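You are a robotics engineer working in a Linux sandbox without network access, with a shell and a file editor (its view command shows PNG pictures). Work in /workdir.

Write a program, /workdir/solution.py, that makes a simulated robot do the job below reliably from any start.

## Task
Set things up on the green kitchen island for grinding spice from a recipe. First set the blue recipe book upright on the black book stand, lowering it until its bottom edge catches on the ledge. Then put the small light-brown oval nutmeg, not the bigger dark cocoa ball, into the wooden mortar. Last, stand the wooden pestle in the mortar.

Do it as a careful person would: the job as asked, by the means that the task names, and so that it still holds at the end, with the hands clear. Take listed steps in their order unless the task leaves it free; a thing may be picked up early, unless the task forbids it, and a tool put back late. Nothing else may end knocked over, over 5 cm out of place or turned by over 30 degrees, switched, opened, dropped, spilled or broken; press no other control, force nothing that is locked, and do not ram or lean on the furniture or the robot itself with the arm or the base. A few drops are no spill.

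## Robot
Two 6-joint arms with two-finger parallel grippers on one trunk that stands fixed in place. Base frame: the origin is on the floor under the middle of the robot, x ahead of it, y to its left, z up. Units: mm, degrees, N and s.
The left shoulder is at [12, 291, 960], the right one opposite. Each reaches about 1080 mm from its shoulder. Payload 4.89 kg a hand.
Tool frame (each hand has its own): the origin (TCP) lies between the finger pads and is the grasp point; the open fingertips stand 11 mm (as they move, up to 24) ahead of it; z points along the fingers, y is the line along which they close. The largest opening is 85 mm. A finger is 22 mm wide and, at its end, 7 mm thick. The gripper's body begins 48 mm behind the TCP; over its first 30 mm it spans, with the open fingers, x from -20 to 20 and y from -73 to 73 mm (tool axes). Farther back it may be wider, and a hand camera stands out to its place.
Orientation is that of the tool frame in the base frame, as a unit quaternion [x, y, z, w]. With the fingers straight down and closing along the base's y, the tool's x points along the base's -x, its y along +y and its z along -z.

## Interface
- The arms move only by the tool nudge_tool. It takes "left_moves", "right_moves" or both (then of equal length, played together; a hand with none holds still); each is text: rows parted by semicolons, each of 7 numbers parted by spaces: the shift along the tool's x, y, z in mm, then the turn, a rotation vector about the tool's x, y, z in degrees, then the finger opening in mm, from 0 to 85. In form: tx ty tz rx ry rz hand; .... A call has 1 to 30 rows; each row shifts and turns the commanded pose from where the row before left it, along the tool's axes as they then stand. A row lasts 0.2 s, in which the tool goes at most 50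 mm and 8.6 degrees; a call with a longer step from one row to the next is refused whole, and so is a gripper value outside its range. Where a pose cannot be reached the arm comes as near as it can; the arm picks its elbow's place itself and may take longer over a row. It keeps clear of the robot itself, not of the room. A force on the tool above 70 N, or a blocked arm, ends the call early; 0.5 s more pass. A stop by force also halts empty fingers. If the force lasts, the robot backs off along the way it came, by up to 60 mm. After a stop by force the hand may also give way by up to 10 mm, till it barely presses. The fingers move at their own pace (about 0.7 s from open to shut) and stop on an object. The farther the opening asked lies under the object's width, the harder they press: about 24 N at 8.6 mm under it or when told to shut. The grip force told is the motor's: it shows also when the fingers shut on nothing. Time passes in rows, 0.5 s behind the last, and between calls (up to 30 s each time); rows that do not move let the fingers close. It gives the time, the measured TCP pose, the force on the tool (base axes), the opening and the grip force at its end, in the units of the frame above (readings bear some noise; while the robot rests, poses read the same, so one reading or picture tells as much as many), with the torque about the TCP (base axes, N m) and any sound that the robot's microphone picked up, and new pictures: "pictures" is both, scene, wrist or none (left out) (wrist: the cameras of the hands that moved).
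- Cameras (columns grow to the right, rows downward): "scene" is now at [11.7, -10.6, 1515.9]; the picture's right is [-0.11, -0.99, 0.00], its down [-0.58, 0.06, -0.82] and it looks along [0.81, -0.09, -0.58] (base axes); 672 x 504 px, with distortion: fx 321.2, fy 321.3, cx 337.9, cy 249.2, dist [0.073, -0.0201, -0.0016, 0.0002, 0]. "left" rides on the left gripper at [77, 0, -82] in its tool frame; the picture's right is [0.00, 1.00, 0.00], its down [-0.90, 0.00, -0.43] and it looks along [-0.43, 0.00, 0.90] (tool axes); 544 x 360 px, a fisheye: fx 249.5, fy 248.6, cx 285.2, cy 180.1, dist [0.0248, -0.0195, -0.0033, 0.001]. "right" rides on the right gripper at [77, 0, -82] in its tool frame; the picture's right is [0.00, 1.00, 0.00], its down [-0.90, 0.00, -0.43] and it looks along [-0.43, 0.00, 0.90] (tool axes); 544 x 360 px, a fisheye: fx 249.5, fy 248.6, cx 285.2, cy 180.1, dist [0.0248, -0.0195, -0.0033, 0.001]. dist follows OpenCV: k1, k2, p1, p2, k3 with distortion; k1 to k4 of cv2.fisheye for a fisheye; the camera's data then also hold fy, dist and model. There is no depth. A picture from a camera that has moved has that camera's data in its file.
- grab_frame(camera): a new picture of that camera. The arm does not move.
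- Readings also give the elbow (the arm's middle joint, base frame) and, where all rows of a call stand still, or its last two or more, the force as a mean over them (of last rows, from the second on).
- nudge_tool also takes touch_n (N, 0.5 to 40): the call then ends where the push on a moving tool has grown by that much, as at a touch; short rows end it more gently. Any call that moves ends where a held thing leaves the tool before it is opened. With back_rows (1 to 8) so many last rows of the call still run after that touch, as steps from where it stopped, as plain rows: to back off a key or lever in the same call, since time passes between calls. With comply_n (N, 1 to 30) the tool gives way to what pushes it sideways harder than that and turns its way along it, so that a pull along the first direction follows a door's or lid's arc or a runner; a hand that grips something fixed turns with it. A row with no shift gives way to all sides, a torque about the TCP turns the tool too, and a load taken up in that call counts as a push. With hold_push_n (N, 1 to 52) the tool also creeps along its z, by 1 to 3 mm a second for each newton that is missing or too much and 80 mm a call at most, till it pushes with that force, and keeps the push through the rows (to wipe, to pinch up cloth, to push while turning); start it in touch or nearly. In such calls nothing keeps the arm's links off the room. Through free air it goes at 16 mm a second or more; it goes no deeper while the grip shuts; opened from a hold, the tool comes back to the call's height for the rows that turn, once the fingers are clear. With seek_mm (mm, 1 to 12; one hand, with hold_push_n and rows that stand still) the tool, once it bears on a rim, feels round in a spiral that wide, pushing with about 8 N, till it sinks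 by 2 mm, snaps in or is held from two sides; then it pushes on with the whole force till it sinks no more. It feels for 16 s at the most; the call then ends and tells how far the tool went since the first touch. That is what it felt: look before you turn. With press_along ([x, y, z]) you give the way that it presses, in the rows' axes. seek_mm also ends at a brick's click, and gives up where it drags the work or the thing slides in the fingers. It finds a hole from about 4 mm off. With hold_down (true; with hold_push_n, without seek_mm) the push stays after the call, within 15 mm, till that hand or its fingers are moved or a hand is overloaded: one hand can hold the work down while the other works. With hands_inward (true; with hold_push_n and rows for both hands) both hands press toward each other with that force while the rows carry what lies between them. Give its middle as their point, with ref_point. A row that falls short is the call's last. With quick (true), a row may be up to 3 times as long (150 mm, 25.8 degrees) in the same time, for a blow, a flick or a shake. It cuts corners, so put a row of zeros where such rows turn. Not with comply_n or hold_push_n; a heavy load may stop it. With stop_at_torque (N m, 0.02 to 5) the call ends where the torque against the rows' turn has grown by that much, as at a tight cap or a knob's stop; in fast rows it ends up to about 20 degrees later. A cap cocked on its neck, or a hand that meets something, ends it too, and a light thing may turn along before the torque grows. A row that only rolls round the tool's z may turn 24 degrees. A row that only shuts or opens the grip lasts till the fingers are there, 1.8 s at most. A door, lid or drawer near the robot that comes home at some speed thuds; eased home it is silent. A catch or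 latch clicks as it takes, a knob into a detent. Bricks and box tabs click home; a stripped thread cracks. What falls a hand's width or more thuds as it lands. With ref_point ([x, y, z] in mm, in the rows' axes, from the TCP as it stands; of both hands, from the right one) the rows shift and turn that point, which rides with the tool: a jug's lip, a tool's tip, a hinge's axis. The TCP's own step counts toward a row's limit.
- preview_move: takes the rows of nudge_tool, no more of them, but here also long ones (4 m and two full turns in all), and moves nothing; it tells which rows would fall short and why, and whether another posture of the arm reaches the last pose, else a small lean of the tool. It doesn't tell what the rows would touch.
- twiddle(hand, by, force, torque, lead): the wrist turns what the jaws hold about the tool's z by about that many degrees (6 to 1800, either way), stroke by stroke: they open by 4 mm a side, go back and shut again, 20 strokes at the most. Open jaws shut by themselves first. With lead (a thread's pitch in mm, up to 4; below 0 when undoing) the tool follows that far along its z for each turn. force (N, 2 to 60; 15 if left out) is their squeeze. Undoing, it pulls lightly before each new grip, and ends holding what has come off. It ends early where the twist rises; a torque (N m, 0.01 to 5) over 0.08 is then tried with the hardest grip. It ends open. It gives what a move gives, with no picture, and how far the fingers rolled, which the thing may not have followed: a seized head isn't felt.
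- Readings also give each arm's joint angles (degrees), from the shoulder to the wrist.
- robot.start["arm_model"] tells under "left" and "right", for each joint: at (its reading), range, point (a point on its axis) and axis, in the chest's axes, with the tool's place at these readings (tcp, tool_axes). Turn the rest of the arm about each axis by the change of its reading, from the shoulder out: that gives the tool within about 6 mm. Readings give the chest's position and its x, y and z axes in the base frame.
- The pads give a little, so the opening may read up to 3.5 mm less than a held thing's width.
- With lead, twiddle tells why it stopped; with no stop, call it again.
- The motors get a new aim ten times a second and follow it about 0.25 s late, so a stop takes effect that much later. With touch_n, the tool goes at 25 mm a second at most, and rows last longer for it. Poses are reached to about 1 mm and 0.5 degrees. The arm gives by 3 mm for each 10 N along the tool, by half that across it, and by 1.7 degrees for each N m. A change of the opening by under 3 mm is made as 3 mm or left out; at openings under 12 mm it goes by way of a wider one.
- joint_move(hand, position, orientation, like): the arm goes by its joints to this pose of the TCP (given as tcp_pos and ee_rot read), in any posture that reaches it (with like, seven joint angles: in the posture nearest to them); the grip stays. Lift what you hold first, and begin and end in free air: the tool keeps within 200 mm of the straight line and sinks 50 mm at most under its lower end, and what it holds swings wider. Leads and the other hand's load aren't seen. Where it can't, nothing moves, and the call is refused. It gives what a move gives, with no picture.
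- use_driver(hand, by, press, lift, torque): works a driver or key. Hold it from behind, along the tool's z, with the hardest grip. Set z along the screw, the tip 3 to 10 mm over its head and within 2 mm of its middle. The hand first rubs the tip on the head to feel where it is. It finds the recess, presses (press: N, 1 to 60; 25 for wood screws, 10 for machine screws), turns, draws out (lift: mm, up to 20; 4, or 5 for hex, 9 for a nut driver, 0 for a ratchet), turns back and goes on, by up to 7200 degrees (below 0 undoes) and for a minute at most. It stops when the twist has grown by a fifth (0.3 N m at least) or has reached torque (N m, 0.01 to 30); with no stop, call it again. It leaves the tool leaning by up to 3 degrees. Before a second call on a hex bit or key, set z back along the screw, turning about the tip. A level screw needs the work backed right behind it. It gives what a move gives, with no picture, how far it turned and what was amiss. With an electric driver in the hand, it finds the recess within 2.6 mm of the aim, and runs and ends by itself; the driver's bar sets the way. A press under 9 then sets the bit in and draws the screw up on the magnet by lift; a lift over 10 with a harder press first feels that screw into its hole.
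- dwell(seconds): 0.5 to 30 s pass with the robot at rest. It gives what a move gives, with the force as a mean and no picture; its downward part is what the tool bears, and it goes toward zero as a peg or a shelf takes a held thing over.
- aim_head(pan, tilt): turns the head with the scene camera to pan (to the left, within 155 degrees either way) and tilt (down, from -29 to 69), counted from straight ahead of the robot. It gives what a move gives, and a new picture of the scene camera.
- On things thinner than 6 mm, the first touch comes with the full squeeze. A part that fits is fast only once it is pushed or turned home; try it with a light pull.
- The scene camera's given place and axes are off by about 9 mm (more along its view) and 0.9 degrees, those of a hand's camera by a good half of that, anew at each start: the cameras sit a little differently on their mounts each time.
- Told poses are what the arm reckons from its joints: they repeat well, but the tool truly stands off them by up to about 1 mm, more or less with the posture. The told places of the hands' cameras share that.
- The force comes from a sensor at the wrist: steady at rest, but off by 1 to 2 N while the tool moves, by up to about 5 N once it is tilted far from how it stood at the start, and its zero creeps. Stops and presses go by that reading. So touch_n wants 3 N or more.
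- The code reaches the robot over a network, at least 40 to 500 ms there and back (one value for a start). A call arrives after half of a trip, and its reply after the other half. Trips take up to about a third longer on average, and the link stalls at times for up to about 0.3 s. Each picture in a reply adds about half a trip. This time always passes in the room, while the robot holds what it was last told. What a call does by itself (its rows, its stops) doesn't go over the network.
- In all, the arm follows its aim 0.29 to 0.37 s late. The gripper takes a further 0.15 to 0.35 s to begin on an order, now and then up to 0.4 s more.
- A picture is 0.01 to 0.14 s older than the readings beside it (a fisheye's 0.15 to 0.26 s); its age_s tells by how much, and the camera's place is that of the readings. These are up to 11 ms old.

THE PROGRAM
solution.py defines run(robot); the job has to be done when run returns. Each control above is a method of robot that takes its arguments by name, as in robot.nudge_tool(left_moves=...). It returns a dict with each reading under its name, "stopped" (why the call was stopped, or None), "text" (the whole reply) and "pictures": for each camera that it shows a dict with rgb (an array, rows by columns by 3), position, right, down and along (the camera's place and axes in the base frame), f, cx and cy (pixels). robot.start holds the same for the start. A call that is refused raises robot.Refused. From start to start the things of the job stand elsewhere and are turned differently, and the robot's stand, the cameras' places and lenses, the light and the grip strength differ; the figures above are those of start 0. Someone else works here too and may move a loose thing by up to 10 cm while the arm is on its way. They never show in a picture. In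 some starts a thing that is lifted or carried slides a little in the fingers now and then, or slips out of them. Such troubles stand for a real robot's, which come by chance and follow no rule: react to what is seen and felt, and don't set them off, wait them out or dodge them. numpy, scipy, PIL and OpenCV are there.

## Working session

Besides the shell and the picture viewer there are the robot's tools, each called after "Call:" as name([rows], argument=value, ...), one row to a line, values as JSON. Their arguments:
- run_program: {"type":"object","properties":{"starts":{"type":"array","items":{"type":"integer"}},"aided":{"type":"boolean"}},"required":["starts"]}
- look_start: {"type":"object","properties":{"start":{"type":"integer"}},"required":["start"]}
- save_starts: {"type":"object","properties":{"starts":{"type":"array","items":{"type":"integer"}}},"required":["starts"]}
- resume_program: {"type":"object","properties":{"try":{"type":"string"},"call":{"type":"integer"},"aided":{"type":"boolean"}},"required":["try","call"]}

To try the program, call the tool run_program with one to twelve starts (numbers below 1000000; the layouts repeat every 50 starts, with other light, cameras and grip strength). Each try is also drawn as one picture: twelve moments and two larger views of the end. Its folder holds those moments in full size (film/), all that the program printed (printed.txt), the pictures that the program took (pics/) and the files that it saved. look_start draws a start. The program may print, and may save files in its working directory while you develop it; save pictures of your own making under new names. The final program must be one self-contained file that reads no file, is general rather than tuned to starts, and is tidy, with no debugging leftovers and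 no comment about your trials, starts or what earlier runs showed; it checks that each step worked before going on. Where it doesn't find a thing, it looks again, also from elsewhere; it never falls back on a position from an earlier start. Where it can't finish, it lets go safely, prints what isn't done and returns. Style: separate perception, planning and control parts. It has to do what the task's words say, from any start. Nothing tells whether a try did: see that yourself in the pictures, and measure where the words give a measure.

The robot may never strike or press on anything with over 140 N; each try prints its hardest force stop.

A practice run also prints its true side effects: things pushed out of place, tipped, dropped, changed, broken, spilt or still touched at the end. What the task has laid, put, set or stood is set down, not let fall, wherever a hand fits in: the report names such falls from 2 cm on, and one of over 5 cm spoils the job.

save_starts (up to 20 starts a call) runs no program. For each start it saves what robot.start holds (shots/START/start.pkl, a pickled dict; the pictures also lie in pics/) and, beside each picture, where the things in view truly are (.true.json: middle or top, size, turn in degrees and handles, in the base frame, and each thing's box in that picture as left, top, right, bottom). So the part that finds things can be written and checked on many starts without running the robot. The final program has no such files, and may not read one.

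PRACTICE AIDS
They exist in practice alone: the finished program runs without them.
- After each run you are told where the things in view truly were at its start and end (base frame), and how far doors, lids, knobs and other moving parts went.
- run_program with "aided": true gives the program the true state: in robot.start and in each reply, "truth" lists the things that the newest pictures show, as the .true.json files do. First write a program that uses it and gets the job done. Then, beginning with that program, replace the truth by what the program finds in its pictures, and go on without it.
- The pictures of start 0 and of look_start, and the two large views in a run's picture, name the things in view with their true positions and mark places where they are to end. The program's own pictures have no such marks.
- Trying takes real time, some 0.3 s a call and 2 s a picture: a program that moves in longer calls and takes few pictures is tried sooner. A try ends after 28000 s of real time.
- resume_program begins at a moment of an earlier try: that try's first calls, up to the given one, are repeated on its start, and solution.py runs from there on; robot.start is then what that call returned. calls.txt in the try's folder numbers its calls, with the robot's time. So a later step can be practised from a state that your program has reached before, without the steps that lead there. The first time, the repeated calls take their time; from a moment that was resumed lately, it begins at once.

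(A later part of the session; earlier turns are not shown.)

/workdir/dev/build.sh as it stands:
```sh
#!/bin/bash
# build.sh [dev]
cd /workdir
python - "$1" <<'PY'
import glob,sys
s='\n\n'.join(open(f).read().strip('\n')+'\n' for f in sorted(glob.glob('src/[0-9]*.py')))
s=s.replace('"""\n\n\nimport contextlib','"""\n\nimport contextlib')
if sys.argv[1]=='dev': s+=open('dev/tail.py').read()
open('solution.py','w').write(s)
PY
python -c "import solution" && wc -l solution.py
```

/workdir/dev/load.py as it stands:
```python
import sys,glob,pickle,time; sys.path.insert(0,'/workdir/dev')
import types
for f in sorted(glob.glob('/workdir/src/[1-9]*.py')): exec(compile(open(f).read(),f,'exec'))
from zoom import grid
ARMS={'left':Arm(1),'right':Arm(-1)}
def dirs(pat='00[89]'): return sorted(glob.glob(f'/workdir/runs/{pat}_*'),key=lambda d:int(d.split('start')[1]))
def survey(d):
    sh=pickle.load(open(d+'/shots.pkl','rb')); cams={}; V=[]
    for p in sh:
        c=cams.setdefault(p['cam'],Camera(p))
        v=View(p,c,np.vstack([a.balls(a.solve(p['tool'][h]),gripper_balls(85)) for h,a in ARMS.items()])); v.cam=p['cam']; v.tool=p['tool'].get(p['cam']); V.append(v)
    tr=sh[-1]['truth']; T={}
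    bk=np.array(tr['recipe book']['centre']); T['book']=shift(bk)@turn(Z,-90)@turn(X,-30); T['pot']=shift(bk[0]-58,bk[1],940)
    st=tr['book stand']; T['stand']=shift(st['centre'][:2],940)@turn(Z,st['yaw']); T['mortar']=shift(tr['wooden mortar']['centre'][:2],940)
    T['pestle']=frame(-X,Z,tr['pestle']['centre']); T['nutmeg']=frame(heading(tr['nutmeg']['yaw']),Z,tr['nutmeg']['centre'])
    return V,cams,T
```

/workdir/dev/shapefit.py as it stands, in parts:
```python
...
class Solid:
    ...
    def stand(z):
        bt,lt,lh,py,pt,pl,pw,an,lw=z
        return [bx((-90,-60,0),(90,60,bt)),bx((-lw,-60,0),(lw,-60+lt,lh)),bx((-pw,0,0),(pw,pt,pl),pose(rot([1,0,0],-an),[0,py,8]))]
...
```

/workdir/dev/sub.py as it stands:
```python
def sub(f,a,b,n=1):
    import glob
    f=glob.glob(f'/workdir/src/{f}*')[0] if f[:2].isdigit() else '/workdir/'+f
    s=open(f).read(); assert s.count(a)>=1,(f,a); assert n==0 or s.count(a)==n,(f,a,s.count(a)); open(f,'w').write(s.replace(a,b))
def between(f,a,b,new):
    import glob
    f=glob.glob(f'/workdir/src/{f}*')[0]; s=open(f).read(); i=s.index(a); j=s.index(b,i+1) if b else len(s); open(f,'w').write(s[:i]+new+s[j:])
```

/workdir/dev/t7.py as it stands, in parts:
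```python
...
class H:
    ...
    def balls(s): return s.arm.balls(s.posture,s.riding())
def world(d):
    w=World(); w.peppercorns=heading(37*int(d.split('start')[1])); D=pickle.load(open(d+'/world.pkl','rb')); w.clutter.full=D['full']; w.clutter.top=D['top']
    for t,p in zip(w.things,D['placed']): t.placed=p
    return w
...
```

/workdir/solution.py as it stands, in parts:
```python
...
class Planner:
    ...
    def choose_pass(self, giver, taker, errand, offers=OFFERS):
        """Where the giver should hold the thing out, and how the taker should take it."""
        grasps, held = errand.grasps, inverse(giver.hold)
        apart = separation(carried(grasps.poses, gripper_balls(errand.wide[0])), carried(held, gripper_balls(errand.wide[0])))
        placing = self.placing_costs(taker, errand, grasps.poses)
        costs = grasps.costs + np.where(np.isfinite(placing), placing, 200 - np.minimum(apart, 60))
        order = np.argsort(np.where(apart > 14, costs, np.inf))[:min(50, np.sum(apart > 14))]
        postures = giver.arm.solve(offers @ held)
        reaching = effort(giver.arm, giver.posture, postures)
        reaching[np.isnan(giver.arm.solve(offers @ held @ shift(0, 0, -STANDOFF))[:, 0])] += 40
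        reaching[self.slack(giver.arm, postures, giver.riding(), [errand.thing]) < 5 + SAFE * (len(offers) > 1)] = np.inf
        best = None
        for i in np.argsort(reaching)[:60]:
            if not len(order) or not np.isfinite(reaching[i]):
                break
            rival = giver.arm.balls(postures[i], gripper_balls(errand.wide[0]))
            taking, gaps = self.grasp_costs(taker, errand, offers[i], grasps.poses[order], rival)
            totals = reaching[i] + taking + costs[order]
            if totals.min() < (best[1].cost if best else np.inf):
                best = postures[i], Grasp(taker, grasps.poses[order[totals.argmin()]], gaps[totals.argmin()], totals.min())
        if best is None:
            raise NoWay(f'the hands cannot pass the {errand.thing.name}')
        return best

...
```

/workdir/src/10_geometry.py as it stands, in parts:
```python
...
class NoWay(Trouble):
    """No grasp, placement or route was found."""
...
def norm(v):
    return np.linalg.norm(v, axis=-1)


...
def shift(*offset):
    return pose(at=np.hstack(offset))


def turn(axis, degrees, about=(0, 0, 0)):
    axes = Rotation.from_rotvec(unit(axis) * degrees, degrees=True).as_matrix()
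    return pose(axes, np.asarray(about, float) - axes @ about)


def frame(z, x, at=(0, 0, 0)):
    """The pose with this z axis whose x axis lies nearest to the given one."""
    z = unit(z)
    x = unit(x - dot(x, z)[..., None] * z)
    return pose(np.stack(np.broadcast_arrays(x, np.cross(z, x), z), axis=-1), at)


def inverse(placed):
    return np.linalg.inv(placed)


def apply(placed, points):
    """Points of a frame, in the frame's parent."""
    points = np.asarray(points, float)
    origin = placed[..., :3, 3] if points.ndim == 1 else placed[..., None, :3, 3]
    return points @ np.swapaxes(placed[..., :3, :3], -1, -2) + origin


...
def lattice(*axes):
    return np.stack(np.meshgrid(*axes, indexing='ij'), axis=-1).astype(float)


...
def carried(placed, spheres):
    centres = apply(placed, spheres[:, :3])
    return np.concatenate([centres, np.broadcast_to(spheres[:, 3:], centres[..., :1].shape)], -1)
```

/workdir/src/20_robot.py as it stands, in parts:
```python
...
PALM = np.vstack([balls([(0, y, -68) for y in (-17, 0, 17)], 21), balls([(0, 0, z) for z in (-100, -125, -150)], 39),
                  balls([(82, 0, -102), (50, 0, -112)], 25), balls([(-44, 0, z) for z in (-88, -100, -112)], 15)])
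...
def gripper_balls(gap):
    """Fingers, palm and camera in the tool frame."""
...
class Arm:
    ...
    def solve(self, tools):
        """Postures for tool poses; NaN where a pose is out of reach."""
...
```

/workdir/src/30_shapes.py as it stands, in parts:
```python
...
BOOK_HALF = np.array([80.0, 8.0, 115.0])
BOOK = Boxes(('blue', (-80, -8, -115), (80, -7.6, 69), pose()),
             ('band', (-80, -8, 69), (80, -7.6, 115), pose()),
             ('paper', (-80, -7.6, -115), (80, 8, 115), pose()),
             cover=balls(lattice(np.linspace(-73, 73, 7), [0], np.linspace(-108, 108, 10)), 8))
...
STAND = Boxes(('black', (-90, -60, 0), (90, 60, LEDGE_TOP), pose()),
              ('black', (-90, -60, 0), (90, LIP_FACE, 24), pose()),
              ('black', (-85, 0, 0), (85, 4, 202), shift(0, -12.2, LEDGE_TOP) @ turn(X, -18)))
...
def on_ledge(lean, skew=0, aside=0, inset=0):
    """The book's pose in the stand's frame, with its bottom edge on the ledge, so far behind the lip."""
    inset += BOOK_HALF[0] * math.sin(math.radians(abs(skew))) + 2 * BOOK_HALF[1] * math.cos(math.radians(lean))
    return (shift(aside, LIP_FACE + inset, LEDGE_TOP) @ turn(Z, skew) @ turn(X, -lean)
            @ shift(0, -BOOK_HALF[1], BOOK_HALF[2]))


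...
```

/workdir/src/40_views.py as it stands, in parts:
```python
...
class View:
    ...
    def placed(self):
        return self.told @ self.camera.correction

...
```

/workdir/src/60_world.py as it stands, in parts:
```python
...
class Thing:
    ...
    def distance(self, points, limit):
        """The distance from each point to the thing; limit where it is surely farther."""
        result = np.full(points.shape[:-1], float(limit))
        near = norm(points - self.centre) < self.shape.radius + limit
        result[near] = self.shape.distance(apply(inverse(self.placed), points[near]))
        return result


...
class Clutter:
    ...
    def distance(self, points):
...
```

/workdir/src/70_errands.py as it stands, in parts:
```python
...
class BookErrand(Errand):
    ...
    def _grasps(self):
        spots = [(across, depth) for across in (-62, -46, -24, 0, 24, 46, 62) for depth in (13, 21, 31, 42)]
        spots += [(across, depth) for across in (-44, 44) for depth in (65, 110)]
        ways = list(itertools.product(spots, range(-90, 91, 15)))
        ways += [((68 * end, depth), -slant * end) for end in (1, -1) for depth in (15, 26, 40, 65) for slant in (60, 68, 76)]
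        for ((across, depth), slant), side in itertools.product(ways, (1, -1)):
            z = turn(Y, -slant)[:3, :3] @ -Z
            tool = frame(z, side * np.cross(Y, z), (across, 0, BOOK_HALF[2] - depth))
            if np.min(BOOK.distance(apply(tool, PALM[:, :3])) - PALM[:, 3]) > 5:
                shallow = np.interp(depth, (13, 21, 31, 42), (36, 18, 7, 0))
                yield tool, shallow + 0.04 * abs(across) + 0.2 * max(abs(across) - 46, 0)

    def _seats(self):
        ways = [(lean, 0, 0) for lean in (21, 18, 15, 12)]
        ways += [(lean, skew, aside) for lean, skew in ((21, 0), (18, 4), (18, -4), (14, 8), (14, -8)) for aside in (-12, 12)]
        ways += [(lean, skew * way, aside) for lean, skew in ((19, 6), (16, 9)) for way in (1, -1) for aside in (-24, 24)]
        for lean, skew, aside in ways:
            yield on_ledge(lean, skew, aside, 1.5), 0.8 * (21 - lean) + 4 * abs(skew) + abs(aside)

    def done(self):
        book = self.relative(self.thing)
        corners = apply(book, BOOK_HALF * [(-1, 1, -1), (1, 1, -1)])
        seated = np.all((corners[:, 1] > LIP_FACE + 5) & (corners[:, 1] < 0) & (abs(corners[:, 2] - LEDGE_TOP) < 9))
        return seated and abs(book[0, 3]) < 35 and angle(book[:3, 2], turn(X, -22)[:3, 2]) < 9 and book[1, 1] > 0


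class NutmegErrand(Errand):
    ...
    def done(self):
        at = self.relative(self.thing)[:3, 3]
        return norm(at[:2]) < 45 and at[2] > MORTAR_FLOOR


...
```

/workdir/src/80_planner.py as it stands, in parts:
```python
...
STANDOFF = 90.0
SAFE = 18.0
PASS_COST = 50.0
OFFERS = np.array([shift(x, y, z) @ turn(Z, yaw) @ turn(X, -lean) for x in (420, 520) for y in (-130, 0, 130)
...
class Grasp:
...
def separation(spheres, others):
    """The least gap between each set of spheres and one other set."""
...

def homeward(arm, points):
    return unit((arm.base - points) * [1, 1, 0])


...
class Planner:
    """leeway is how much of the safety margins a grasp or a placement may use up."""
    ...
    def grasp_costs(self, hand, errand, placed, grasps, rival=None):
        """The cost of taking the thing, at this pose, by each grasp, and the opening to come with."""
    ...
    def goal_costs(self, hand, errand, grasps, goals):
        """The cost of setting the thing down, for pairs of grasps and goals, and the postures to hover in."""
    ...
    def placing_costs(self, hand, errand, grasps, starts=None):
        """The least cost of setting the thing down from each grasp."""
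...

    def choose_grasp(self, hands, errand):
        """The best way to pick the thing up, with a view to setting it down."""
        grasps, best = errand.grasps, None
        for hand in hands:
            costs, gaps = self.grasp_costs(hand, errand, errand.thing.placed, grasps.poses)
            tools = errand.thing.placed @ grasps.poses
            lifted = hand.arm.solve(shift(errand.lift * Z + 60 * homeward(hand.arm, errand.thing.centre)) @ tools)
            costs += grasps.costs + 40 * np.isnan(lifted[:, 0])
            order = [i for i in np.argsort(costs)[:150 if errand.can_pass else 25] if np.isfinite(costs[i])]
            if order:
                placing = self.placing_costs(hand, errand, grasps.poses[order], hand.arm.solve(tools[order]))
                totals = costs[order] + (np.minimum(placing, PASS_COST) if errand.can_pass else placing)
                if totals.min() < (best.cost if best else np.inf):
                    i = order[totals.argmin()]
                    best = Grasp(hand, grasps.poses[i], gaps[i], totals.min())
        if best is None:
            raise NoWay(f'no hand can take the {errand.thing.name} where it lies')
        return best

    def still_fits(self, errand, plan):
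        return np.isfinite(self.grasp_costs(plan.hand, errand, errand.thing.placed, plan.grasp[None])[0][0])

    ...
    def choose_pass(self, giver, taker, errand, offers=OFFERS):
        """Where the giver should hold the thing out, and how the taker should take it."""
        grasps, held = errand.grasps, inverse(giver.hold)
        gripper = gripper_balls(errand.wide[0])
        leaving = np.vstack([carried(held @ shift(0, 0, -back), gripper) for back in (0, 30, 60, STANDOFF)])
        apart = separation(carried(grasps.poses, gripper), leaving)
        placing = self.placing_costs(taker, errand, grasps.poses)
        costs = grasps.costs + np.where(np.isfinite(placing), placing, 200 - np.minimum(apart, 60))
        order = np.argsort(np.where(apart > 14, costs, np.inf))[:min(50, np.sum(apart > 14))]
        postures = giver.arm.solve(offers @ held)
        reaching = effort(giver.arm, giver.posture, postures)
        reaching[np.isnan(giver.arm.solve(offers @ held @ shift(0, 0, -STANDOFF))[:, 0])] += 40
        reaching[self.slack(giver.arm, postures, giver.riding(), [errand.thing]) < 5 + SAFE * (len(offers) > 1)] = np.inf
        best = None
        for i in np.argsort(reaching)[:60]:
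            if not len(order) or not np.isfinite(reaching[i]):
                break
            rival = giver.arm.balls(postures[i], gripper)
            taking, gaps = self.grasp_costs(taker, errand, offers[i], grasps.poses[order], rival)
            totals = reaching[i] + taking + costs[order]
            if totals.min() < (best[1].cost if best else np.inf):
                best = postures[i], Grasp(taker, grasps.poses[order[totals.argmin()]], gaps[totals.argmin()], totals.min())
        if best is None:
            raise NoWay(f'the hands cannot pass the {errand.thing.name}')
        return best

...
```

```bash
cd /workdir/dev; cat > t19.py <<'E'
from t7 import *
d=[d for d in dirs() if d.endswith('start16')][0]; w=world(d); P=Planner(w); e=BookErrand(w); print(w.stand.placed.round(2),len(e.grasps.poses))
for hn in ('left','right'):
    h=H(hn); res=[]
    G=[(a,dp,sl,s) for a in (-72,-68,-62,-46,46,62,68,72) for dp in (13,20,30,42,65,90) for sl in range(-90,91,5) for s in (1,-1) if sl*a<0 and abs(sl)>25]
    gp=np.array([frame(turn(Y,-sl)[:3,:3]@-Z,s*np.cross(Y,turn(Y,-sl)[:3,:3]@-Z),(a,0,115-dp)) for a,dp,sl,s in G])
    ok=np.array([np.min(BOOK.distance(apply(t,PALM[:,:3]))-PALM[:,3])>5 for t in gp]); gp=gp[ok]; G=[g for g,o in zip(G,ok) if o]
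    for lean,skew in ((21,0),(22,3),(22,-3),(19,6),(19,-6),(16,9),(16,-9),(13,12),(13,-12)):
      for aside in (-36,-24,-12,0,12,24,36):
        goal=w.stand.placed@on_ledge(lean,skew,aside,1.5)
        B=apply(inverse(w.stand.placed)@goal,lattice(np.linspace(-80,80,17),[-8,8],np.linspace(-115,115,47)).reshape(-1,3))
        clr=np.min([ (lambda b:norm(np.maximum(b,0))+np.minimum(b.max(-1),0))(abs(apply(back,B))-half) for back,half in STAND.boxes[2:]])
        q=h.arm.solve(goal@gp); n=(~np.isnan(q[:,0])).sum()
        if n:
            c,_=P.goal_costs(h,e,gp,goal); k=np.argsort(c)[:3]
            print(hn,lean,skew,aside,f'plate{clr:.0f}',n,np.isfinite(c).sum(),[(G[i],round(c[i])) for i in k if np.isfinite(c[i])], 'elbow',np.nanmax(q[:,2]).round())
E
python t19.py
```

```text
[[  -0.1   -1.    -0.  1011.8]
 [   1.    -0.1    0.   -57.1]
 [  -0.    -0.     1.   940.1]
 [   0.     0.     0.     1. ]] 390
left 22 3 -12 plate3 14 0 [] elbow 10.0
left 22 3 0 plate3 78 0 [] elbow 15.0
left 22 3 12 plate4 150 0 [] elbow 19.0
left 22 3 24 plate4 240 0 [] elbow 22.0
left 22 3 36 plate4 297 0 [] elbow 25.0
left 19 6 -12 plate6 4 0 [] elbow 8.0
left 19 6 0 plate6 56 0 [] elbow 14.0
left 19 6 12 plate6 136 0 [] elbow 18.0
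left 19 6 24 plate7 208 0 [] elbow 21.0
left 19 6 36 plate9 273 0 [] elbow 24.0
left 16 9 0 plate1 62 6 [((72, 13, -70, 1), 21), ((72, 13, -70, -1), 21), ((72, 13, -65, 1), 23)] elbow 13.0
left 16 9 12 plate2 142 22 [((72, 13, -70, -1), 16), ((72, 13, -70, 1), 16), ((68, 13, -70, 1), 17)] elbow 18.0
left 16 9 24 plate4 184 32 [((72, 13, -70, -1), 13), ((72, 13, -70, 1), 13), ((68, 13, -70, -1), 13)] elbow 21.0
left 16 9 36 plate6 246 120 [((62, 13, -70, -1), 11), ((62, 13, -70, 1), 11), ((68, 13, -75, -1), 11)] elbow 24.0
left 13 12 -12 plate-2 12 0 [] elbow 10.0
left 13 12 0 plate-2 70 4 [((72, 13, -70, -1), 15), ((72, 13, -70, 1), 15), ((72, 20, -70, -1), 26)] elbow 16.0
left 13 12 12 plate-2 136 22 [((72, 13, -70, -1), 9), ((72, 13, -70, 1), 9), ((72, 13, -75, 1), 11)] elbow 19.0
left 13 12 24 plate-2 178 52 [((72, 13, -70, 1), 5), ((72, 13, -70, -1), 5), ((72, 13, -75, 1), 6)] elbow 23.0
left 13 12 36 plate-0 232 112 [((72, 13, -75, 1), 2), ((72, 13, -75, -1), 2), ((68, 13, -70, 1), 3)] elbow 25.0
right 22 -3 -36 plate4 74 0 [] elbow 10.0
right 22 -3 -24 plate4 64 0 [] elbow 10.0
right 22 -3 -12 plate4 52 0 [] elbow 10.0
right 22 -3 0 plate3 36 0 [] elbow 9.0
right 22 -3 12 plate3 18 0 [] elbow 9.0
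right 22 -3 24 plate3 4 0 [] elbow 7.0
right 19 -6 -36 plate9 124 0 [] elbow 11.0
right 19 -6 -24 plate7 126 0 [] elbow 12.0
right 19 -6 -12 plate6 118 0 [] elbow 12.0
right 19 -6 0 plate6 96 0 [] elbow 12.0
right 19 -6 12 plate6 82 0 [] elbow 12.0
right 19 -6 24 plate6 54 0 [] elbow 11.0
right 19 -6 36 plate6 30 0 [] elbow 10.0
right 16 -9 -36 plate6 194 0 [] elbow 17.0
right 16 -9 -24 plate4 182 0 [] elbow 17.0
right 16 -9 -12 plate2 168 0 [] elbow 17.0
right 16 -9 0 plate1 156 0 [] elbow 17.0
right 16 -9 12 plate1 128 0 [] elbow 16.0
right 16 -9 24 plate1 110 0 [] elbow 15.0
right 16 -9 36 plate1 80 0 [] elbow 13.0
right 13 -12 -36 plate-0 192 0 [] elbow 22.0
right 13 -12 -24 plate-2 188 0 [] elbow 21.0
right 13 -12 -12 plate-2 178 0 [] elbow 21.0
right 13 -12 0 plate-2 170 0 [] elbow 20.0
right 13 -12 12 plate-2 144 0 [] elbow 19.0
right 13 -12 24 plate-2 126 0 [] elbow 17.0
right 13 -12 36 plate-2 112 0 [] elbow 16.0
```

```bash
cd /workdir; for d in runs/01[56]_*; do echo "== $d $(grep -m1 -o 'g0.00/1[56].[0-9] [0-9.]*N' $d/log.txt)"; awk '/PICK_UP nutmeg/{exit} /grasp |pass | follow /' $d/log.txt | sed 's/ true.*//; s/  */ /g; s/z\[[^]]*\]//; s/follow \[[^]]*\]/f/; s/ err.*//' | awk '/ f /{s=$0; gsub(/[][]/," ",s); split(s,a," "); if (a[4]^2+a[6]^2>9 || a[8]^2>4) print; next} {k=$4 $7 $8 $9 $10; if (k!=p) print; p=k}' | head -8; done
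```

```text
== runs/015_start1 g0.00/16.0 31.0N
 26 52 grasp right cost38 gap40 at[ 0 0 94]  phi-45 s-1
 40 107 f [ 2.4 -0.2 2.5 0.2 -3.3 -0.3]
== runs/015_start15 g0.00/16.0 43.9N
 26 52 grasp right cost29 gap26 at[ 0 0 84]  phi-15 s-1
 40 111 f [-0.1 -0.4 4.9 0.1 -0.9 -0.7]
== runs/015_start3 g0.00/15.9 40.2N
 26 57 grasp right cost37 gap40 at[ 0 0 94]  phi-45 s-1
== runs/015_start4 g0.00/16.0 22.7N
 26 54 grasp right cost79 gap40 at[46 0 94]  phi-75 s1
 34 92 pass left cost19 gap40 at[-62 0 73]  phi45 s1
 46 137 pass right cost142 gap40 at[46 0 73]  phi-75 s1
 51 151 pass right cost146 gap40 at[44 0 5]  phi-75 s1
 58 177 pass left cost17 gap40 at[-62 0 73]  phi45 s1
 69 214 pass right cost144 gap40 at[46 0 73]  phi-60 s-1
 80 249 pass left cost16 gap40 at[-62 0 73]  phi45 s1
== runs/015_start6 g0.00/16.1 43.9N
 26 56 grasp left cost54 gap40 at[-46 0 102]  phi60 s1
== runs/015_start7 g0.00/16.0 36.8N
 26 55 grasp right cost60 gap40 at[46 0 94]  phi-60 s-1
 40 98 grasp left cost80 gap26 at[-46 0 94]  phi60 s-1
 49 125 pass right cost18 gap40 at[62 0 73]  phi-75 s1
 55 144 f [-5.7 -0.2 4.4 0.8 -8.8 0.7]
 69 197 pass left cost22 gap40 at[-62 0 73]  phi90 s-1
 74 215 pass left cost18 gap40 at[-62 0 73]  phi75 s1
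 86 254 f [ 1. -0.3 3.3 0.1 -0.2 0.7]
 89 260 f [ 2.6 -0.1 2.1 0.2 0.7 -0. ]
== runs/016_start0 g0.00/15.9 24.2N
 26 59 grasp right cost38 gap26 at[-24 0 94]  phi-45 s1
 39 118 f [-12.4 0.5 5.3 -0. 11.4 -0.7]
 39 118 pass left cost69 gap40 at[-44 0 50]  phi75 s-1
 45 140 f [-0.9 0.6 0.8 -0.6 4.3 -0.6]
 56 174 f [-2.6 -0.4 4.2 0.2 -5.3 0.7]
 56 174 pass right cost18 gap40 at[62 0 73]  phi-75 s1
== runs/016_start10 g0.00/16.1 21.4N
 26 51 grasp right cost34 gap26 at[24 0 94]  phi30 s-1
 40 108 f [-2.3 -0. -1.3 0. 4.2 -0.1]
 43 114 f [ 3.9 -5.5 -2.8 -0.1 10.4 -0.2]
 43 114 pass left cost17 gap40 at[-62 0 73]  phi75 s-1
 49 138 f [-7.6 0.1 7.6 0.3 -5.5 0.2]
 63 188 f [-5.7 -0.5 -1.5 0.1 8. 0.4]
== runs/016_start11 g0.00/15.9 43.1N
 26 61 grasp right cost57 gap40 at[46 0 94]  phi-60 s-1
 41 132 f [16.9 -0.3 11.9 0.2 5.5 -0.4]
 44 137 f [-0.2 -0.1 2. 0.1 3.7 -0. ]
== runs/016_start12 g0.00/16.0 24.6N
 26 52 grasp right cost86 gap40 at[46 0 94]  phi-75 s1
 34 89 pass left cost147 gap40 at[-44 0 5]  phi75 s1
 47 138 pass right cost17 gap40 at[62 0 73]  phi-45 s1
== runs/016_start13 g0.00/16.0 38.9N
 26 59 grasp right cost60 gap26 at[62 0 94]  phi-60 s-1
 40 123 f [ 1.2 -0.5 6. 0.4 9.9 -0.3]
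 40 123 pass left cost29 gap40 at[-24 0 94]  phi-45 s1
119 367 f [ 8.3 1.6 -40.7 -4.5 33.7 -0.8]
119 367 pass right cost19 gap40 at[62 0 73]  phi-60 s-1
124 389 f [-33.4 -2.3 28.9 4.1 -33.6 0.6]
== runs/016_start14 g0.00/16.0 19.1N
 26 62 grasp right cost26 gap26 at[-24 0 84]  phi-15 s-1
== runs/016_start17 g0.00/16.1 23.9N
 26 57 grasp left cost48 gap26 at[-62 0 84]  phi60 s1
 35 94 grasp left cost48 gap40 at[-46 0 102]  phi60 s1
 48 138 f [ 2.3 0.6 -2. -0.3 1. 0.5]
== runs/016_start18 g0.00/15.9 20.9N
 26 51 grasp right cost24 gap26 at[ 0 0 84]  phi0 s1
 77 152 f [ 0.6 1.6 26.7 0.8 0.2 0.1]
== runs/016_start2 g0.00/16.1 34.4N
 26 58 grasp right cost38 gap26 at[24 0 94]  phi45 s-1
 39 114 f [-5.7 -0.3 5.1 0.2 0.5 -0. ]
== runs/016_start5 g0.00/15.9 30.9N
 26 63 grasp right cost39 gap40 at[ 0 0 94]  phi-45 s-1
== runs/016_start8 g0.00/15.9 35.3N
 26 58 grasp left cost57 gap26 at[-46 0 102]  phi60 s1
== runs/016_start9 g0.00/16.0 21.0N
 26 54 grasp right cost82 gap40 at[46 0 94]  phi-75 s1
 34 93 pass left cost17 gap40 at[-46 0 84]  phi0 s1
 41 119 f [-2.2 0.3 -1.5 -0.5 -4.2 -0.2]
 52 158 f [-1.9 0.2 3.8 -0.6 8.9 0.3]
```

```bash
cd /workdir/dev; cat > /tmp/ed.py <<'E'
import sys; sys.path.insert(0,'/workdir/dev')
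from sub import *
between('70',"        spots = [(across, depth) for across in (-62","    def done(self):",'''        spots = [(across, depth) for across in (-62, -46, -24, 0, 24, 46, 62) for depth in (13, 21, 31, 42)]
        spots += [(across, depth) for across in (-44, 44) for depth in (65, 110)]
        ways = list(itertools.product(spots, range(-90, 91, 15)))
        ways += [((68 * end, depth), -slant * end) for end in (1, -1) for depth in (13, 21, 31) for slant in (64, 70, 76)]
        for ((across, depth), slant), side in itertools.product(ways, (1, -1)):
            z = turn(Y, -slant)[:3, :3] @ -Z
            tool = frame(z, side * np.cross(Y, z), (across, 0, BOOK_HALF[2] - depth))
            if np.min(BOOK.distance(apply(tool, PALM[:, :3])) - PALM[:, 3]) > 5:
                shallow = np.interp(depth, (13, 21, 31, 42), (36, 18, 7, 0))
                yield tool, shallow + np.interp(abs(across), (0, 46, 62, 68), (0, 2, 6, 16))

    def _seats(self):
        """Square and in the middle of the ledge; askew and off the middle only where the reach is short."""
        ways = [(lean, 0, 0) for lean in (21, 18, 15, 12)]
        ways += [(lean, skew * way, aside * end) for way in (1, -1) for end in (1, -1)
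                 for lean, skew, aside in ((21, 0, 12), (18, 4, 12), (14, 8, 12), (16, 9, 16), (16, 9, 26))]
        for lean, skew, aside in dict.fromkeys(ways):
            yield on_ledge(lean, skew, aside, 1.5), 0.8 * (21 - lean) + 4 * abs(skew) + abs(aside) + 30 * (abs(skew) > 8)

''')
sub('80',"""        costs = grasps.costs + np.where(np.isfinite(placing), placing, 200 - np.minimum(apart, 60))
""","""        if placing.min() > errand.bearable - 30:
            easiest = min(placing.min(), self.placing_costs(giver, errand, grasps.poses).min())
            if np.isinf(easiest):
                raise NoWay(f'the {errand.target.name} is out of reach of both hands')
            errand.bearable = max(errand.bearable, easiest + 30)
        costs = grasps.costs + np.where(placing < errand.bearable, placing, errand.bearable + 120 - np.minimum(apart, 60))
""")
E
python /tmp/ed.py; time python t7.py "range(25)"
```

```text
 0 | r 42 g40 phi-75 a46 d21 s1 ->10 L4/1072 sl13 t1 | l 16 g46  ->9 L2/368 sl24 t2 | l 13 g50  ->0 L3/640 sl16 t1
 1 | r 38 g40 phi-45 a0 d21 s-1 ->5 L4/1152 sl13 t1 | l 16 g46  ->10 L3/456 sl23 t2 | l 13 g50  ->0 L2/692 sl6 t1
 2 | r 67 g40 phi70 a-68 d21 s1 ->7 L4/848 sl12 t1 | l 18 g46  ->12 L2/720 sl25 t2 | l 14 g50  ->0 L3/716 sl7 t1
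 3 | r 37 g40 phi-45 a0 d21 s-1 ->5 L4/1076 sl12 t1 | l 17 g46  ->11 L2/764 sl25 t2 | l 17 g50  ->0 L3/740 sl6 t1
 4 | l 67 g26 phi70 a-68 d31 s1 ->7 L3/1116 sl9 t1 | l 21 g46  ->14 L2/704 sl19 t2 | l 19 g50  ->0 L3/740 sl7 t1
 5 | r 40 g26 phi-45 a0 d21 s-1 ->5 L4/1332 sl11 t1 | l 21 g46  ->14 L2/864 sl25 t2 | l 14 g50  ->0 L3/712 sl7 t1
 6 | l 56 g40 phi60 a-46 d13 s1 ->4 L3/976 sl12 t2 | l 18 g46  ->11 L2/728 sl18 t2 | l 17 g50  ->0 L5/1056 sl7 t1
 7 | l 47 g26 phi60 a-62 d31 s1 ->7 L4/1104 sl13 t1 | l 17 g46  ->11 L2/632 sl26 t2 | l 35 g38  ->0 L2/824 sl1 t1
 8 | l 57 g26 phi60 a-46 d13 s1 ->4 L4/1324 sl12 t2 | l 16 g46  ->10 L2/656 sl27 t2 | l 16 g50  ->0 L4/828 sl5 t1
 9 | r 86 g40 phi-75 a46 d21 s1 pass 18 phi0 a-46 d31 s1 ->4 L2/876 sl17 t6 | l 13 g46  ->9 L3/356 sl20 t1 | l 20 g50  ->0 L4/908 sl7 t1
10 | r 34 g26 phi30 a24 d21 s-1 ->2 L4/928 sl13 t1 | l 16 g46  ->11 L2/456 sl26 t2 | l 13 g50  ->0 L3/764 sl6 t1
11 | r 56 g40 phi-60 a46 d21 s-1 ->7 L4/1496 sl11 t3 | l 17 g46  ->11 L2/476 sl22 t2 | l 34 g38  ->0 L3/824 sl6 t1
12 | r 87 g40 phi-75 a46 d21 s1 pass 148 phi75 a-44 d110 s1 pass 17 phi-60 a62 d42 s-1 ->9 L2/908 sl20 t9 | l 17 g46  ->10 L2/844 sl25 t2 | l 24 g50  ->0 L4/804 sl4 t1
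13 | r 52 g26 phi-60 a62 d31 s-1 ->7 L6/2216 sl10 t2 | l 16 g46  ->9 L2/736 sl25 t2 | l 14 g50  ->0 L3/692 sl7 t1
14 | r 27 g26 phi-15 a-24 d31 s-1 ->5 L4/896 sl12 t1 | l 18 g46  ->10 L1/940 sl18 t2 | l 14 g50  ->0 L2/672 sl7 t1
15 | r 29 g26 phi-15 a0 d31 s-1 ->6 L6/1584 sl10 t2 | l 17 g46  ->12 L2/468 sl24 t2 !!no hand can take the pestle where it lies
16 | r 86 g40 phi-75 a46 d21 s1 pass 200 phi75 a-44 d110 s1 pass 196 phi-75 a46 d42 s-1 pass 196 phi75 a-44 d110 s1 !!there is no free way for the arm | l 25 g46  ->17 L2/912 sl25 t2 | l 14 g50  ->0 L3/796 sl8 t1
17 | l 47 g26 phi60 a-62 d31 s1 ->7 L4/960 sl12 t1 | l 15 g46  ->9 L2/416 sl26 t2 | l 18 g50  ->0 L2/704 sl1 t1
18 | r 24 g40 phi0 a0 d31 s1 ->4 L3/1004 sl12 t1 | l 15 g46  ->10 L2/604 sl20 t1 | l 13 g50  ->0 L2/724 sl4 t1
19 | r 27 g26 phi-30 a0 d31 s-1 ->7 L4/1056 sl10 t1 | l 17 g46  ->11 L2/436 sl19 t1 | l 13 g50  ->0 L2/664 sl17 t1
20 | r 40 g26 phi-45 a0 d21 s-1 ->8 L5/1772 sl10 t1 | l 15 g46  ->11 L2/472 sl25 t2 | l 25 g50  ->0 L2/660 sl-2 t1
21 | r 38 g26 phi-45 a0 d21 s-1 ->5 L4/1120 sl11 t1 | l 15 g46  ->9 L2/660 sl25 t2 | l 15 g50  ->0 L4/1068 sl6 t1
23 | r 39 g40 phi-45 a0 d21 s-1 ->5 L4/1952 sl13 t2 | l 17 g46  ->11 L2/744 sl26 t3 | l 16 g50  ->0 L3/756 sl7 t1
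24 | l 64 g40 phi64 a-68 d13 s1 ->3 L3/860 sl12 t2 | l 23 g46  ->16 L2/760 sl26 t2 | l 13 g50  ->0 L3/680 sl8 t1
real	2m11.900s
user	2m27.134s
sys	0m2.300s
```

```bash
cd /workdir/dev; cat > /tmp/ed.py <<'E'
import sys; sys.path.insert(0,'/workdir/dev')
from sub import *
sub('20',"""MAST = ""","""FOOTPRINT = np.vstack([PALM, balls([(0, 0, z) for z in (14, -4, -22, -42)], (14, 14, 17, 20))])
MAST = """)
sub('80','''def homeward(arm, points):''','''def apart(grasps, held):
    """Whether a gripper in each grasp of a flat thing stays clear of one that holds it and then draws back."""
    leaving = np.vstack([carried(held @ shift(0, 0, -back), FOOTPRINT) for back in (0, 30, 60, STANDOFF)])
    return separation(carried(grasps, FOOTPRINT), leaving) > 14


def homeward(arm, points):''')
between('80',"    def choose_grasp(self, hands, errand):","    def still_fits(",'''    def prospects(self, hands, errand):
        """For each hand and grasp, the cost of setting the thing down at once, and by way of the other hand."""
        grasps = errand.grasps
        direct = np.array([self.placing_costs(hand, errand, grasps.poses) for hand in hands])
        if np.isinf(direct.min()):
            raise NoWay(f'the {errand.target.name} is out of reach of both hands')
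        errand.bearable = max(errand.bearable, direct.min() + 30)
        direct[direct > errand.bearable] = np.inf
        clear = np.array([apart(grasps.poses, held) for held in grasps.poses])
        steps, passing = np.where(clear & clear.T, PASS_COST + grasps.costs, np.inf), np.inf
        for _ in range(3):
            passing = np.min(steps + np.minimum(direct, passing)[::-1, None], axis=-1)
        return direct, passing

    def choose_grasp(self, hands, errand):
        """The best way to pick the thing up, with a view to setting it down."""
        grasps, best = errand.grasps, None
        tools = errand.thing.placed @ grasps.poses
        passes = self.prospects(hands, errand)[1] if errand.can_pass else np.full((2, len(tools)), np.inf)
        for hand, passing in zip(hands, passes):
            costs, gaps = self.grasp_costs(hand, errand, errand.thing.placed, grasps.poses)
            lifted = hand.arm.solve(shift(errand.lift * Z + 60 * homeward(hand.arm, errand.thing.centre)) @ tools)
            costs += grasps.costs + 40 * np.isnan(lifted[:, 0])
            order = [i for i in np.argsort(costs)[:150 if errand.can_pass else 25] if np.isfinite(costs[i])]
            if order:
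                placing = self.placing_costs(hand, errand, grasps.poses[order], hand.arm.solve(tools[order]))
                totals = costs[order] + np.minimum(placing, passing[order])
                if totals.min() < (best.cost if best else np.inf):
                    i = order[totals.argmin()]
                    best = Grasp(hand, grasps.poses[i], gaps[i], totals.min())
        if best is None:
            raise NoWay(f'no hand can take the {errand.thing.name} where it lies')
        return best

''')
between('80',"        grasps, held = errand.grasps, inverse(giver.hold)","        postures = giver.arm.solve(offers @ held)",'''        grasps, held = errand.grasps, inverse(giver.hold)
        onward = np.min(self.prospects((taker, giver), errand), axis=0)[0]
        costs = np.where(apart(grasps.poses, held), grasps.costs + onward, np.inf)
        order = [i for i in np.argsort(costs)[:50] if np.isfinite(costs[i])]
''')
sub('80',"if not len(order) or not np.isfinite(reaching[i]):","if not order or not np.isfinite(reaching[i]):")
sub('80',"rival = giver.arm.balls(postures[i], gripper)","rival = giver.arm.balls(postures[i], gripper_balls(errand.wide[0]))")
sub('80',"PASS_COST = 50.0","PASS_COST = 35.0")
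E
python /tmp/ed.py; time python t7.py "[0,2,4,9,12,16,24]"
```

```text
 0 | r 42 g40 phi-75 a46 d21 s1 ->10 L4/1072 sl13 t2 | l 16 g46  ->9 L2/368 sl24 t1 | l 13 g50  ->0 L3/640 sl16 t1
 2 | r 67 g40 phi70 a-68 d21 s1 ->7 L4/848 sl12 t2 | l 18 g46  ->12 L2/720 sl25 t2 | l 14 g50  ->0 L3/716 sl7 t1
 4 | l 67 g26 phi70 a-68 d31 s1 ->7 L3/1116 sl9 t2 | l 21 g46  ->14 L2/704 sl19 t2 | l 19 g50  ->0 L3/740 sl7 t1
 9 | r 85 g40 phi-75 a46 d21 s1 pass 18 phi0 a-46 d31 s1 ->4 L2/876 sl17 t8 | l 13 g46  ->9 L3/356 sl20 t1 | l 20 g50  ->0 L4/908 sl7 t1
12 | l 103 g26 phi70 a-68 d21 s1 pass 20 phi-45 a62 d42 s-1 ->9 L2/1176 sl20 t6 | l 17 g46  ->10 L2/840 sl25 t2 | l 24 g50  ->0 L3/884 sl5 t1
16 | l 270 g26 phi70 a-68 d21 s-1 pass 191 phi-90 a44 d110 s-1 pass 168 phi-64 a68 d21 s1 ->114 L7/2396 sl6 t13 | l 25 g46  ->17 L2/912 sl25 t2 | l 14 g50  ->0 L3/796 sl8 t1
24 | l 64 g40 phi64 a-68 d13 s1 ->3 L3/860 sl12 t3 | l 23 g46  ->16 L2/760 sl26 t2 | l 13 g50  ->0 L3/680 sl8 t1
real	0m54.545s
user	0m57.717s
sys	0m0.676s
```

```bash
cd /workdir; dev/build.sh dev
```

```text
1818 solution.py
```

Call:
run_program(starts=[16,19,20,21,22,23,24,25,26,27,28,29], aided=true)

```text
start 16: the program ran to its end; ended at 917 s after 279 calls; force stops 0; side effects: none; picture: runs/017_start16/film.png
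truly, at the start (base frame, mm): recipe book middle [688.0, -340.0, 1048.0], turned -90.0 degrees; book stand middle [1010.0, -56.0, 1041.0], turned 93.0 degrees; nutmeg middle [499.0, 164.0, 950.0], turned 107.0 degrees; wooden mortar middle [801.0, -4.0, 993.0], turned -143.0 degrees; pestle middle [859.0, 413.0, 961.0], turned -180.0 degrees
truly, at the end (base frame, mm): recipe book middle [1007.0, -39.0, 1059.0], turned 93.0 degrees; book stand middle [1010.0, -56.0, 1041.0], turned 93.0 degrees; nutmeg middle [815.0, 23.0, 990.0], turned 76.0 degrees; wooden mortar middle [802.0, -4.0, 993.0], turned -143.0 degrees; pestle middle [783.0, -17.0, 1075.0], turned 168.0 degrees; soup pot middle [630.0, -340.0, 1020.0], turned 90.0 degrees
truly, parts that move: left island drawer slides from 0 (shut) to 343 (open) mm: 0 at the start, 0 to 0 on the way, 0 at the end
57 Trying again: the fingers met something on their way to the recipe book.
68 Trying again: the fingers met something on their way to the recipe book.
79 Trying again: the fingers met something on their way to the recipe book.
90 Trying again: the fingers met something on their way to the recipe book.
101 Trying again: the fingers met something on their way to the recipe book.
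112 Trying again: the fingers met something on their way to the recipe book.
218 Trying again: no hand can take the recipe book where it lies.
t916 calls280 real1815 cpu117

start 19: the program ran to its end; ended at 350 s after 140 calls; force stops 0; side effects: none; picture: runs/017_start19/film.png
truly, at the start (base frame, mm): recipe book middle [588.0, -390.0, 1048.0], turned -90.0 degrees; book stand middle [808.0, -90.0, 1041.0], turned -105.0 degrees; nutmeg middle [412.0, 81.0, 950.0], turned -84.0 degrees; wooden mortar middle [661.0, 150.0, 993.0], turned 45.0 degrees; pestle middle [759.0, 364.0, 961.0], turned -180.0 degrees
truly, at the end (base frame, mm): recipe book middle [812.0, -93.0, 1060.0], turned -105.0 degrees; book stand middle [809.0, -90.0, 1041.0], turned -105.0 degrees; wooden mortar middle [661.0, 150.0, 993.0], turned 46.0 degrees; pestle middle [675.0, 166.0, 1075.0], turned -2.0 degrees; soup pot middle [530.0, -390.0, 1020.0], turned 90.0 degrees; lid middle [710.0, 470.0, 1052.0], turned -100.0 degrees
truly, parts that move: left island drawer slides from 0 (shut) to 343 (open) mm: 0 at the start, 0 to 0 on the way, 0 at the end
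54 Trying again: the recipe book does not come to rest over the book stand.
73 Trying again: the recipe book does not come to rest over the book stand.
t350 calls141 real693 cpu41

start 20: the program ran to its end; ended at 288 s after 113 calls; force stops 0; side effects: none; picture: runs/017_start20/film.png
truly, at the start (base frame, mm): recipe book middle [638.0, -290.0, 1048.0], turned -90.0 degrees; book stand middle [908.0, 15.0, 1041.0], turned 142.0 degrees; nutmeg middle [619.0, 423.0, 950.0], turned -157.0 degrees; wooden mortar middle [761.0, 232.0, 993.0], turned 70.0 degrees; pestle middle [809.0, 464.0, 961.0], turned -180.0 degrees
truly, at the end (base frame, mm): recipe book middle [904.0, 15.0, 1059.0], turned 142.0 degrees; book stand middle [908.0, 15.0, 1041.0], turned 142.0 degrees; nutmeg middle [764.0, 202.0, 990.0], turned 101.0 degrees; wooden mortar middle [761.0, 232.0, 993.0], turned 70.0 degrees; pestle middle [759.0, 251.0, 1075.0], turned 22.0 degrees; soup pot middle [580.0, -290.0, 1020.0], turned 90.0 degrees; cocoa ball middle [570.0, 330.0, 956.0], turned 90.0 degrees
truly, parts that move: left island drawer slides from 0 (shut) to 343 (open) mm: 0 at the start, 0 to 0 on the way, 0 at the end
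t288 calls114 real587 cpu34

start 21: the program did not end by itself; ended at 100 s after 35 calls; force stops 0; side effects: recipe book is still touched; picture: runs/017_start21/film.png
truly, at the start (base frame, mm): recipe book middle [638.0, -340.0, 1048.0], turned -90.0 degrees; book stand middle [772.0, -34.0, 1041.0], turned -112.0 degrees; nutmeg middle [639.0, 312.0, 950.0], turned 127.0 degrees; wooden mortar middle [803.0, 167.0, 993.0], turned 4.0 degrees; pestle middle [809.0, 413.0, 961.0], turned -180.0 degrees
truly, at the end (base frame, mm): recipe book middle [726.0, -53.0, 1202.0], turned -113.0 degrees; book stand middle [772.0, -34.0, 1041.0], turned -112.0 degrees; nutmeg middle [639.0, 312.0, 950.0], turned 127.0 degrees; wooden mortar middle [803.0, 167.0, 993.0], turned 4.0 degrees; pestle middle [809.0, 413.0, 961.0], turned -180.0 degrees; soup pot middle [580.0, -340.0, 1020.0], turned 90.0 degrees

start 22: the program ran to its end; ended at 330 s after 121 calls; force stops 0; side effects: none; picture: runs/017_start22/film.png
truly, at the start (base frame, mm): recipe book middle [638.0, -390.0, 1048.0], turned -90.0 degrees; book stand middle [866.0, -38.0, 1041.0], turned 103.0 degrees; nutmeg middle [502.0, 42.0, 950.0], turned 142.0 degrees; wooden mortar middle [769.0, 207.0, 993.0], turned -132.0 degrees; pestle middle [809.0, 364.0, 961.0], turned -180.0 degrees
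truly, at the end (base frame, mm): recipe book middle [863.0, -42.0, 1060.0], turned 103.0 degrees; book stand middle [866.0, -38.0, 1041.0], turned 103.0 degrees; nutmeg middle [784.0, 229.0, 990.0], turned -111.0 degrees; wooden mortar middle [769.0, 207.0, 993.0], turned -132.0 degrees; pestle middle [760.0, 187.0, 1075.0], turned -177.0 degrees; soup pot middle [580.0, -390.0, 1020.0], turned 90.0 degrees
truly, parts that move: left island drawer slides from 0 (shut) to 343 (open) mm: 0 at the start, 0 to 0 on the way, 0 at the end
t330 calls122 real670 cpu49

start 23: the program ran to its end; ended at 306 s after 106 calls; force stops 0; side effects: none; picture: runs/017_start23/film.png
truly, at the start (base frame, mm): recipe book middle [638.0, -340.0, 1048.0], turned -90.0 degrees; book stand middle [719.0, -53.0, 1041.0], turned 158.0 degrees; nutmeg middle [621.0, 214.0, 950.0], turned 28.0 degrees; wooden mortar middle [762.0, 250.0, 993.0], turned 87.0 degrees; pestle middle [809.0, 413.0, 961.0], turned -180.0 degrees
truly, at the end (base frame, mm): recipe book middle [715.0, -56.0, 1060.0], turned 158.0 degrees; book stand middle [719.0, -54.0, 1041.0], turned 158.0 degrees; nutmeg middle [759.0, 223.0, 990.0], turned 53.0 degrees; wooden mortar middle [762.0, 250.0, 993.0], turned 87.0 degrees; pestle middle [750.0, 268.0, 1075.0], turned 43.0 degrees; soup pot middle [580.0, -340.0, 1020.0], turned 90.0 degrees
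truly, parts that move: left island drawer slides from 0 (shut) to 343 (open) mm: 0 at the start, 0 to 0 on the way, 0 at the end
t306 calls107 real604 cpu41

start 24: the program ran to its end; ended at 316 s after 126 calls; force stops 0; side effects: none; picture: runs/017_start24/film.png
truly, at the start (base frame, mm): recipe book middle [638.0, -390.0, 1048.0], turned -90.0 degrees; book stand middle [852.0, -102.0, 1041.0], turned -46.0 degrees; nutmeg middle [477.0, 32.0, 950.0], turned -54.0 degrees; wooden mortar middle [758.0, 113.0, 993.0], turned -27.0 degrees; pestle middle [809.0, 364.0, 961.0], turned -180.0 degrees
truly, at the end (base frame, mm): recipe book middle [851.0, -97.0, 1059.0], turned -46.0 degrees; book stand middle [852.0, -102.0, 1041.0], turned -46.0 degrees; nutmeg middle [735.0, 114.0, 989.0], turned -7.0 degrees; wooden mortar middle [758.0, 113.0, 993.0], turned -27.0 degrees; pestle middle [775.0, 103.0, 1075.0], turned -78.0 degrees; soup pot middle [580.0, -390.0, 1020.0], turned 90.0 degrees
truly, parts that move: left island drawer slides from 0 (shut) to 343 (open) mm: 0 at the start, 0 to 0 on the way, 0 at the end
t316 calls127 real666 cpu50

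start 25: the program ran to its end; ended at 311 s after 112 calls; force stops 0; side effects: none; picture: runs/017_start25/film.png
truly, at the start (base frame, mm): recipe book middle [588.0, -290.0, 1048.0], turned -90.0 degrees; book stand middle [824.0, -26.0, 1041.0], turned 3.0 degrees; nutmeg middle [424.0, 197.0, 950.0], turned 61.0 degrees; wooden mortar middle [707.0, 273.0, 993.0], turned 32.0 degrees; pestle middle [759.0, 463.0, 961.0], turned -180.0 degrees; cocoa ball middle [520.0, 330.0, 956.0], turned 90.0 degrees; soup pot middle [530.0, -290.0, 1020.0], turned 90.0 degrees
truly, at the end (base frame, mm): recipe book middle [819.0, -25.0, 1059.0], turned 3.0 degrees; book stand middle [824.0, -27.0, 1041.0], turned 3.0 degrees; nutmeg middle [687.0, 255.0, 989.0], turned 8.0 degrees; wooden mortar middle [707.0, 273.0, 993.0], turned 32.0 degrees; pestle middle [723.0, 288.0, 1075.0], turned -14.0 degrees; soup pot middle [530.0, -290.0, 1020.0], turned 90.0 degrees; cocoa ball middle [520.0, 330.0, 956.0], turned 90.0 degrees; lid middle [710.0, 570.0, 1052.0], turned -100.0 degrees
truly, parts that move: left island drawer slides from 0 (shut) to 343 (open) mm: 0 at the start, 0 to 0 on the way, 0 at the end
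t311 calls113 real638 cpu51

start 26: the program ran to its end; ended at 341 s after 142 calls; force stops 0; side effects: none; picture: runs/017_start26/film.png
truly, at the start (base frame, mm): recipe book middle [588.0, -340.0, 1048.0], turned -90.0 degrees; book stand middle [741.0, -66.0, 1041.0], turned 180.0 degrees; nutmeg middle [453.0, 68.0, 950.0], turned 151.0 degrees; wooden mortar middle [719.0, 110.0, 993.0], turned 173.0 degrees; pestle middle [759.0, 413.0, 961.0], turned -180.0 degrees
truly, at the end (base frame, mm): recipe book middle [741.0, -71.0, 1060.0], turned 180.0 degrees; book stand middle [741.0, -67.0, 1041.0], turned 180.0 degrees; nutmeg middle [747.0, 111.0, 988.0], turned -83.0 degrees; wooden mortar middle [719.0, 110.0, 993.0], turned 173.0 degrees; pestle middle [719.0, 133.0, 1075.0], turned 103.0 degrees; soup pot middle [530.0, -340.0, 1020.0], turned 90.0 degrees; lid middle [710.0, 520.0, 1052.0], turned -100.0 degrees; cocoa ball middle [520.0, 280.0, 956.0], turned 90.0 degrees
truly, parts that move: left island drawer slides from 0 (shut) to 343 (open) mm: 0 at the start, 0 to 0 on the way, 0 at the end
101 Trying again: the pestle did not come down on the mortar as it should.
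t341 calls143 real710 cpu50

start 27: the program ran to its end; ended at 277 s after 126 calls; force stops 0; side effects: none; picture: runs/017_start27/film.png
truly, at the start (base frame, mm): recipe book middle [638.0, -340.0, 1048.0], turned -90.0 degrees; book stand middle [925.0, -37.0, 1041.0], turned -118.0 degrees; nutmeg middle [625.0, -6.0, 950.0], turned 68.0 degrees; wooden mortar middle [721.0, 173.0, 993.0], turned 164.0 degrees; pestle middle [809.0, 414.0, 961.0], turned -180.0 degrees
truly, at the end (base frame, mm): recipe book middle [927.0, -42.0, 1060.0], turned -117.0 degrees; book stand middle [924.0, -36.0, 1041.0], turned -117.0 degrees; nutmeg middle [739.0, 162.0, 990.0], turned 129.0 degrees; wooden mortar middle [721.0, 173.0, 993.0], turned 164.0 degrees; pestle middle [699.0, 173.0, 1075.0], turned 119.0 degrees; soup pot middle [580.0, -340.0, 1020.0], turned 90.0 degrees
truly, parts that move: left island drawer slides from 0 (shut) to 343 (open) mm: 0 at the start, 0 to 0 on the way, 0 at the end
54 Trying again: the recipe book does not come to rest over the book stand.
62 Trying again: the recipe book did not come down on the book stand as it should.
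t277 calls127 real572 cpu46

start 28: the program ran to its end; ended at 273 s after 109 calls; force stops 0; side effects: none; picture: runs/017_start28/film.png
truly, at the start (base frame, mm): recipe book middle [588.0, -390.0, 1048.0], turned -90.0 degrees; book stand middle [764.0, -95.0, 1041.0], turned -28.0 degrees; nutmeg middle [467.0, 8.0, 950.0], turned 162.0 degrees; wooden mortar middle [721.0, 95.0, 993.0], turned 98.0 degrees; pestle middle [759.0, 364.0, 961.0], turned -180.0 degrees; cocoa ball middle [520.0, 230.0, 956.0], turned 90.0 degrees
truly, at the end (base frame, mm): recipe book middle [766.0, -91.0, 1060.0], turned -28.0 degrees; book stand middle [764.0, -94.0, 1041.0], turned -28.0 degrees; wooden mortar middle [722.0, 95.0, 993.0], turned 98.0 degrees; pestle middle [721.0, 114.0, 1075.0], turned 47.0 degrees; soup pot middle [530.0, -390.0, 1020.0], turned 90.0 degrees; lid middle [710.0, 470.0, 1052.0], turned -100.0 degrees
truly, parts that move: left island drawer slides from 0 (shut) to 343 (open) mm: 0 at the start, 0 to 0 on the way, 0 at the end
t272 calls110 real571 cpu46

start 29: the program ran to its end; ended at 302 s after 116 calls; force stops 0; side effects: none; picture: runs/017_start29/film.png
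truly, at the start (base frame, mm): recipe book middle [588.0, -340.0, 1048.0], turned -90.0 degrees; book stand middle [791.0, -1.0, 1041.0], turned 50.0 degrees; nutmeg middle [619.0, 98.0, 950.0], turned 23.0 degrees; wooden mortar middle [662.0, 244.0, 993.0], turned -143.0 degrees; pestle middle [759.0, 413.0, 961.0], turned -180.0 degrees
truly, at the end (base frame, mm): recipe book middle [785.0, 1.0, 1060.0], turned 50.0 degrees; book stand middle [790.0, 0.0, 1041.0], turned 50.0 degrees; nutmeg middle [672.0, 265.0, 989.0], turned 55.0 degrees; wooden mortar middle [662.0, 244.0, 993.0], turned -143.0 degrees; pestle middle [650.0, 229.0, 1075.0], turned 169.0 degrees; soup pot middle [530.0, -340.0, 1020.0], turned 90.0 degrees; lid middle [710.0, 520.0, 1052.0], turned -100.0 degrees; cocoa ball middle [520.0, 280.0, 956.0], turned 90.0 degrees
truly, parts that move: left island drawer slides from 0 (shut) to 343 (open) mm: 0 at the start, 0 to 0 on the way, 0 at the end
33 Trying again: the fingers met something on their way to the recipe book.
t302 calls117 real609 cpu43
```

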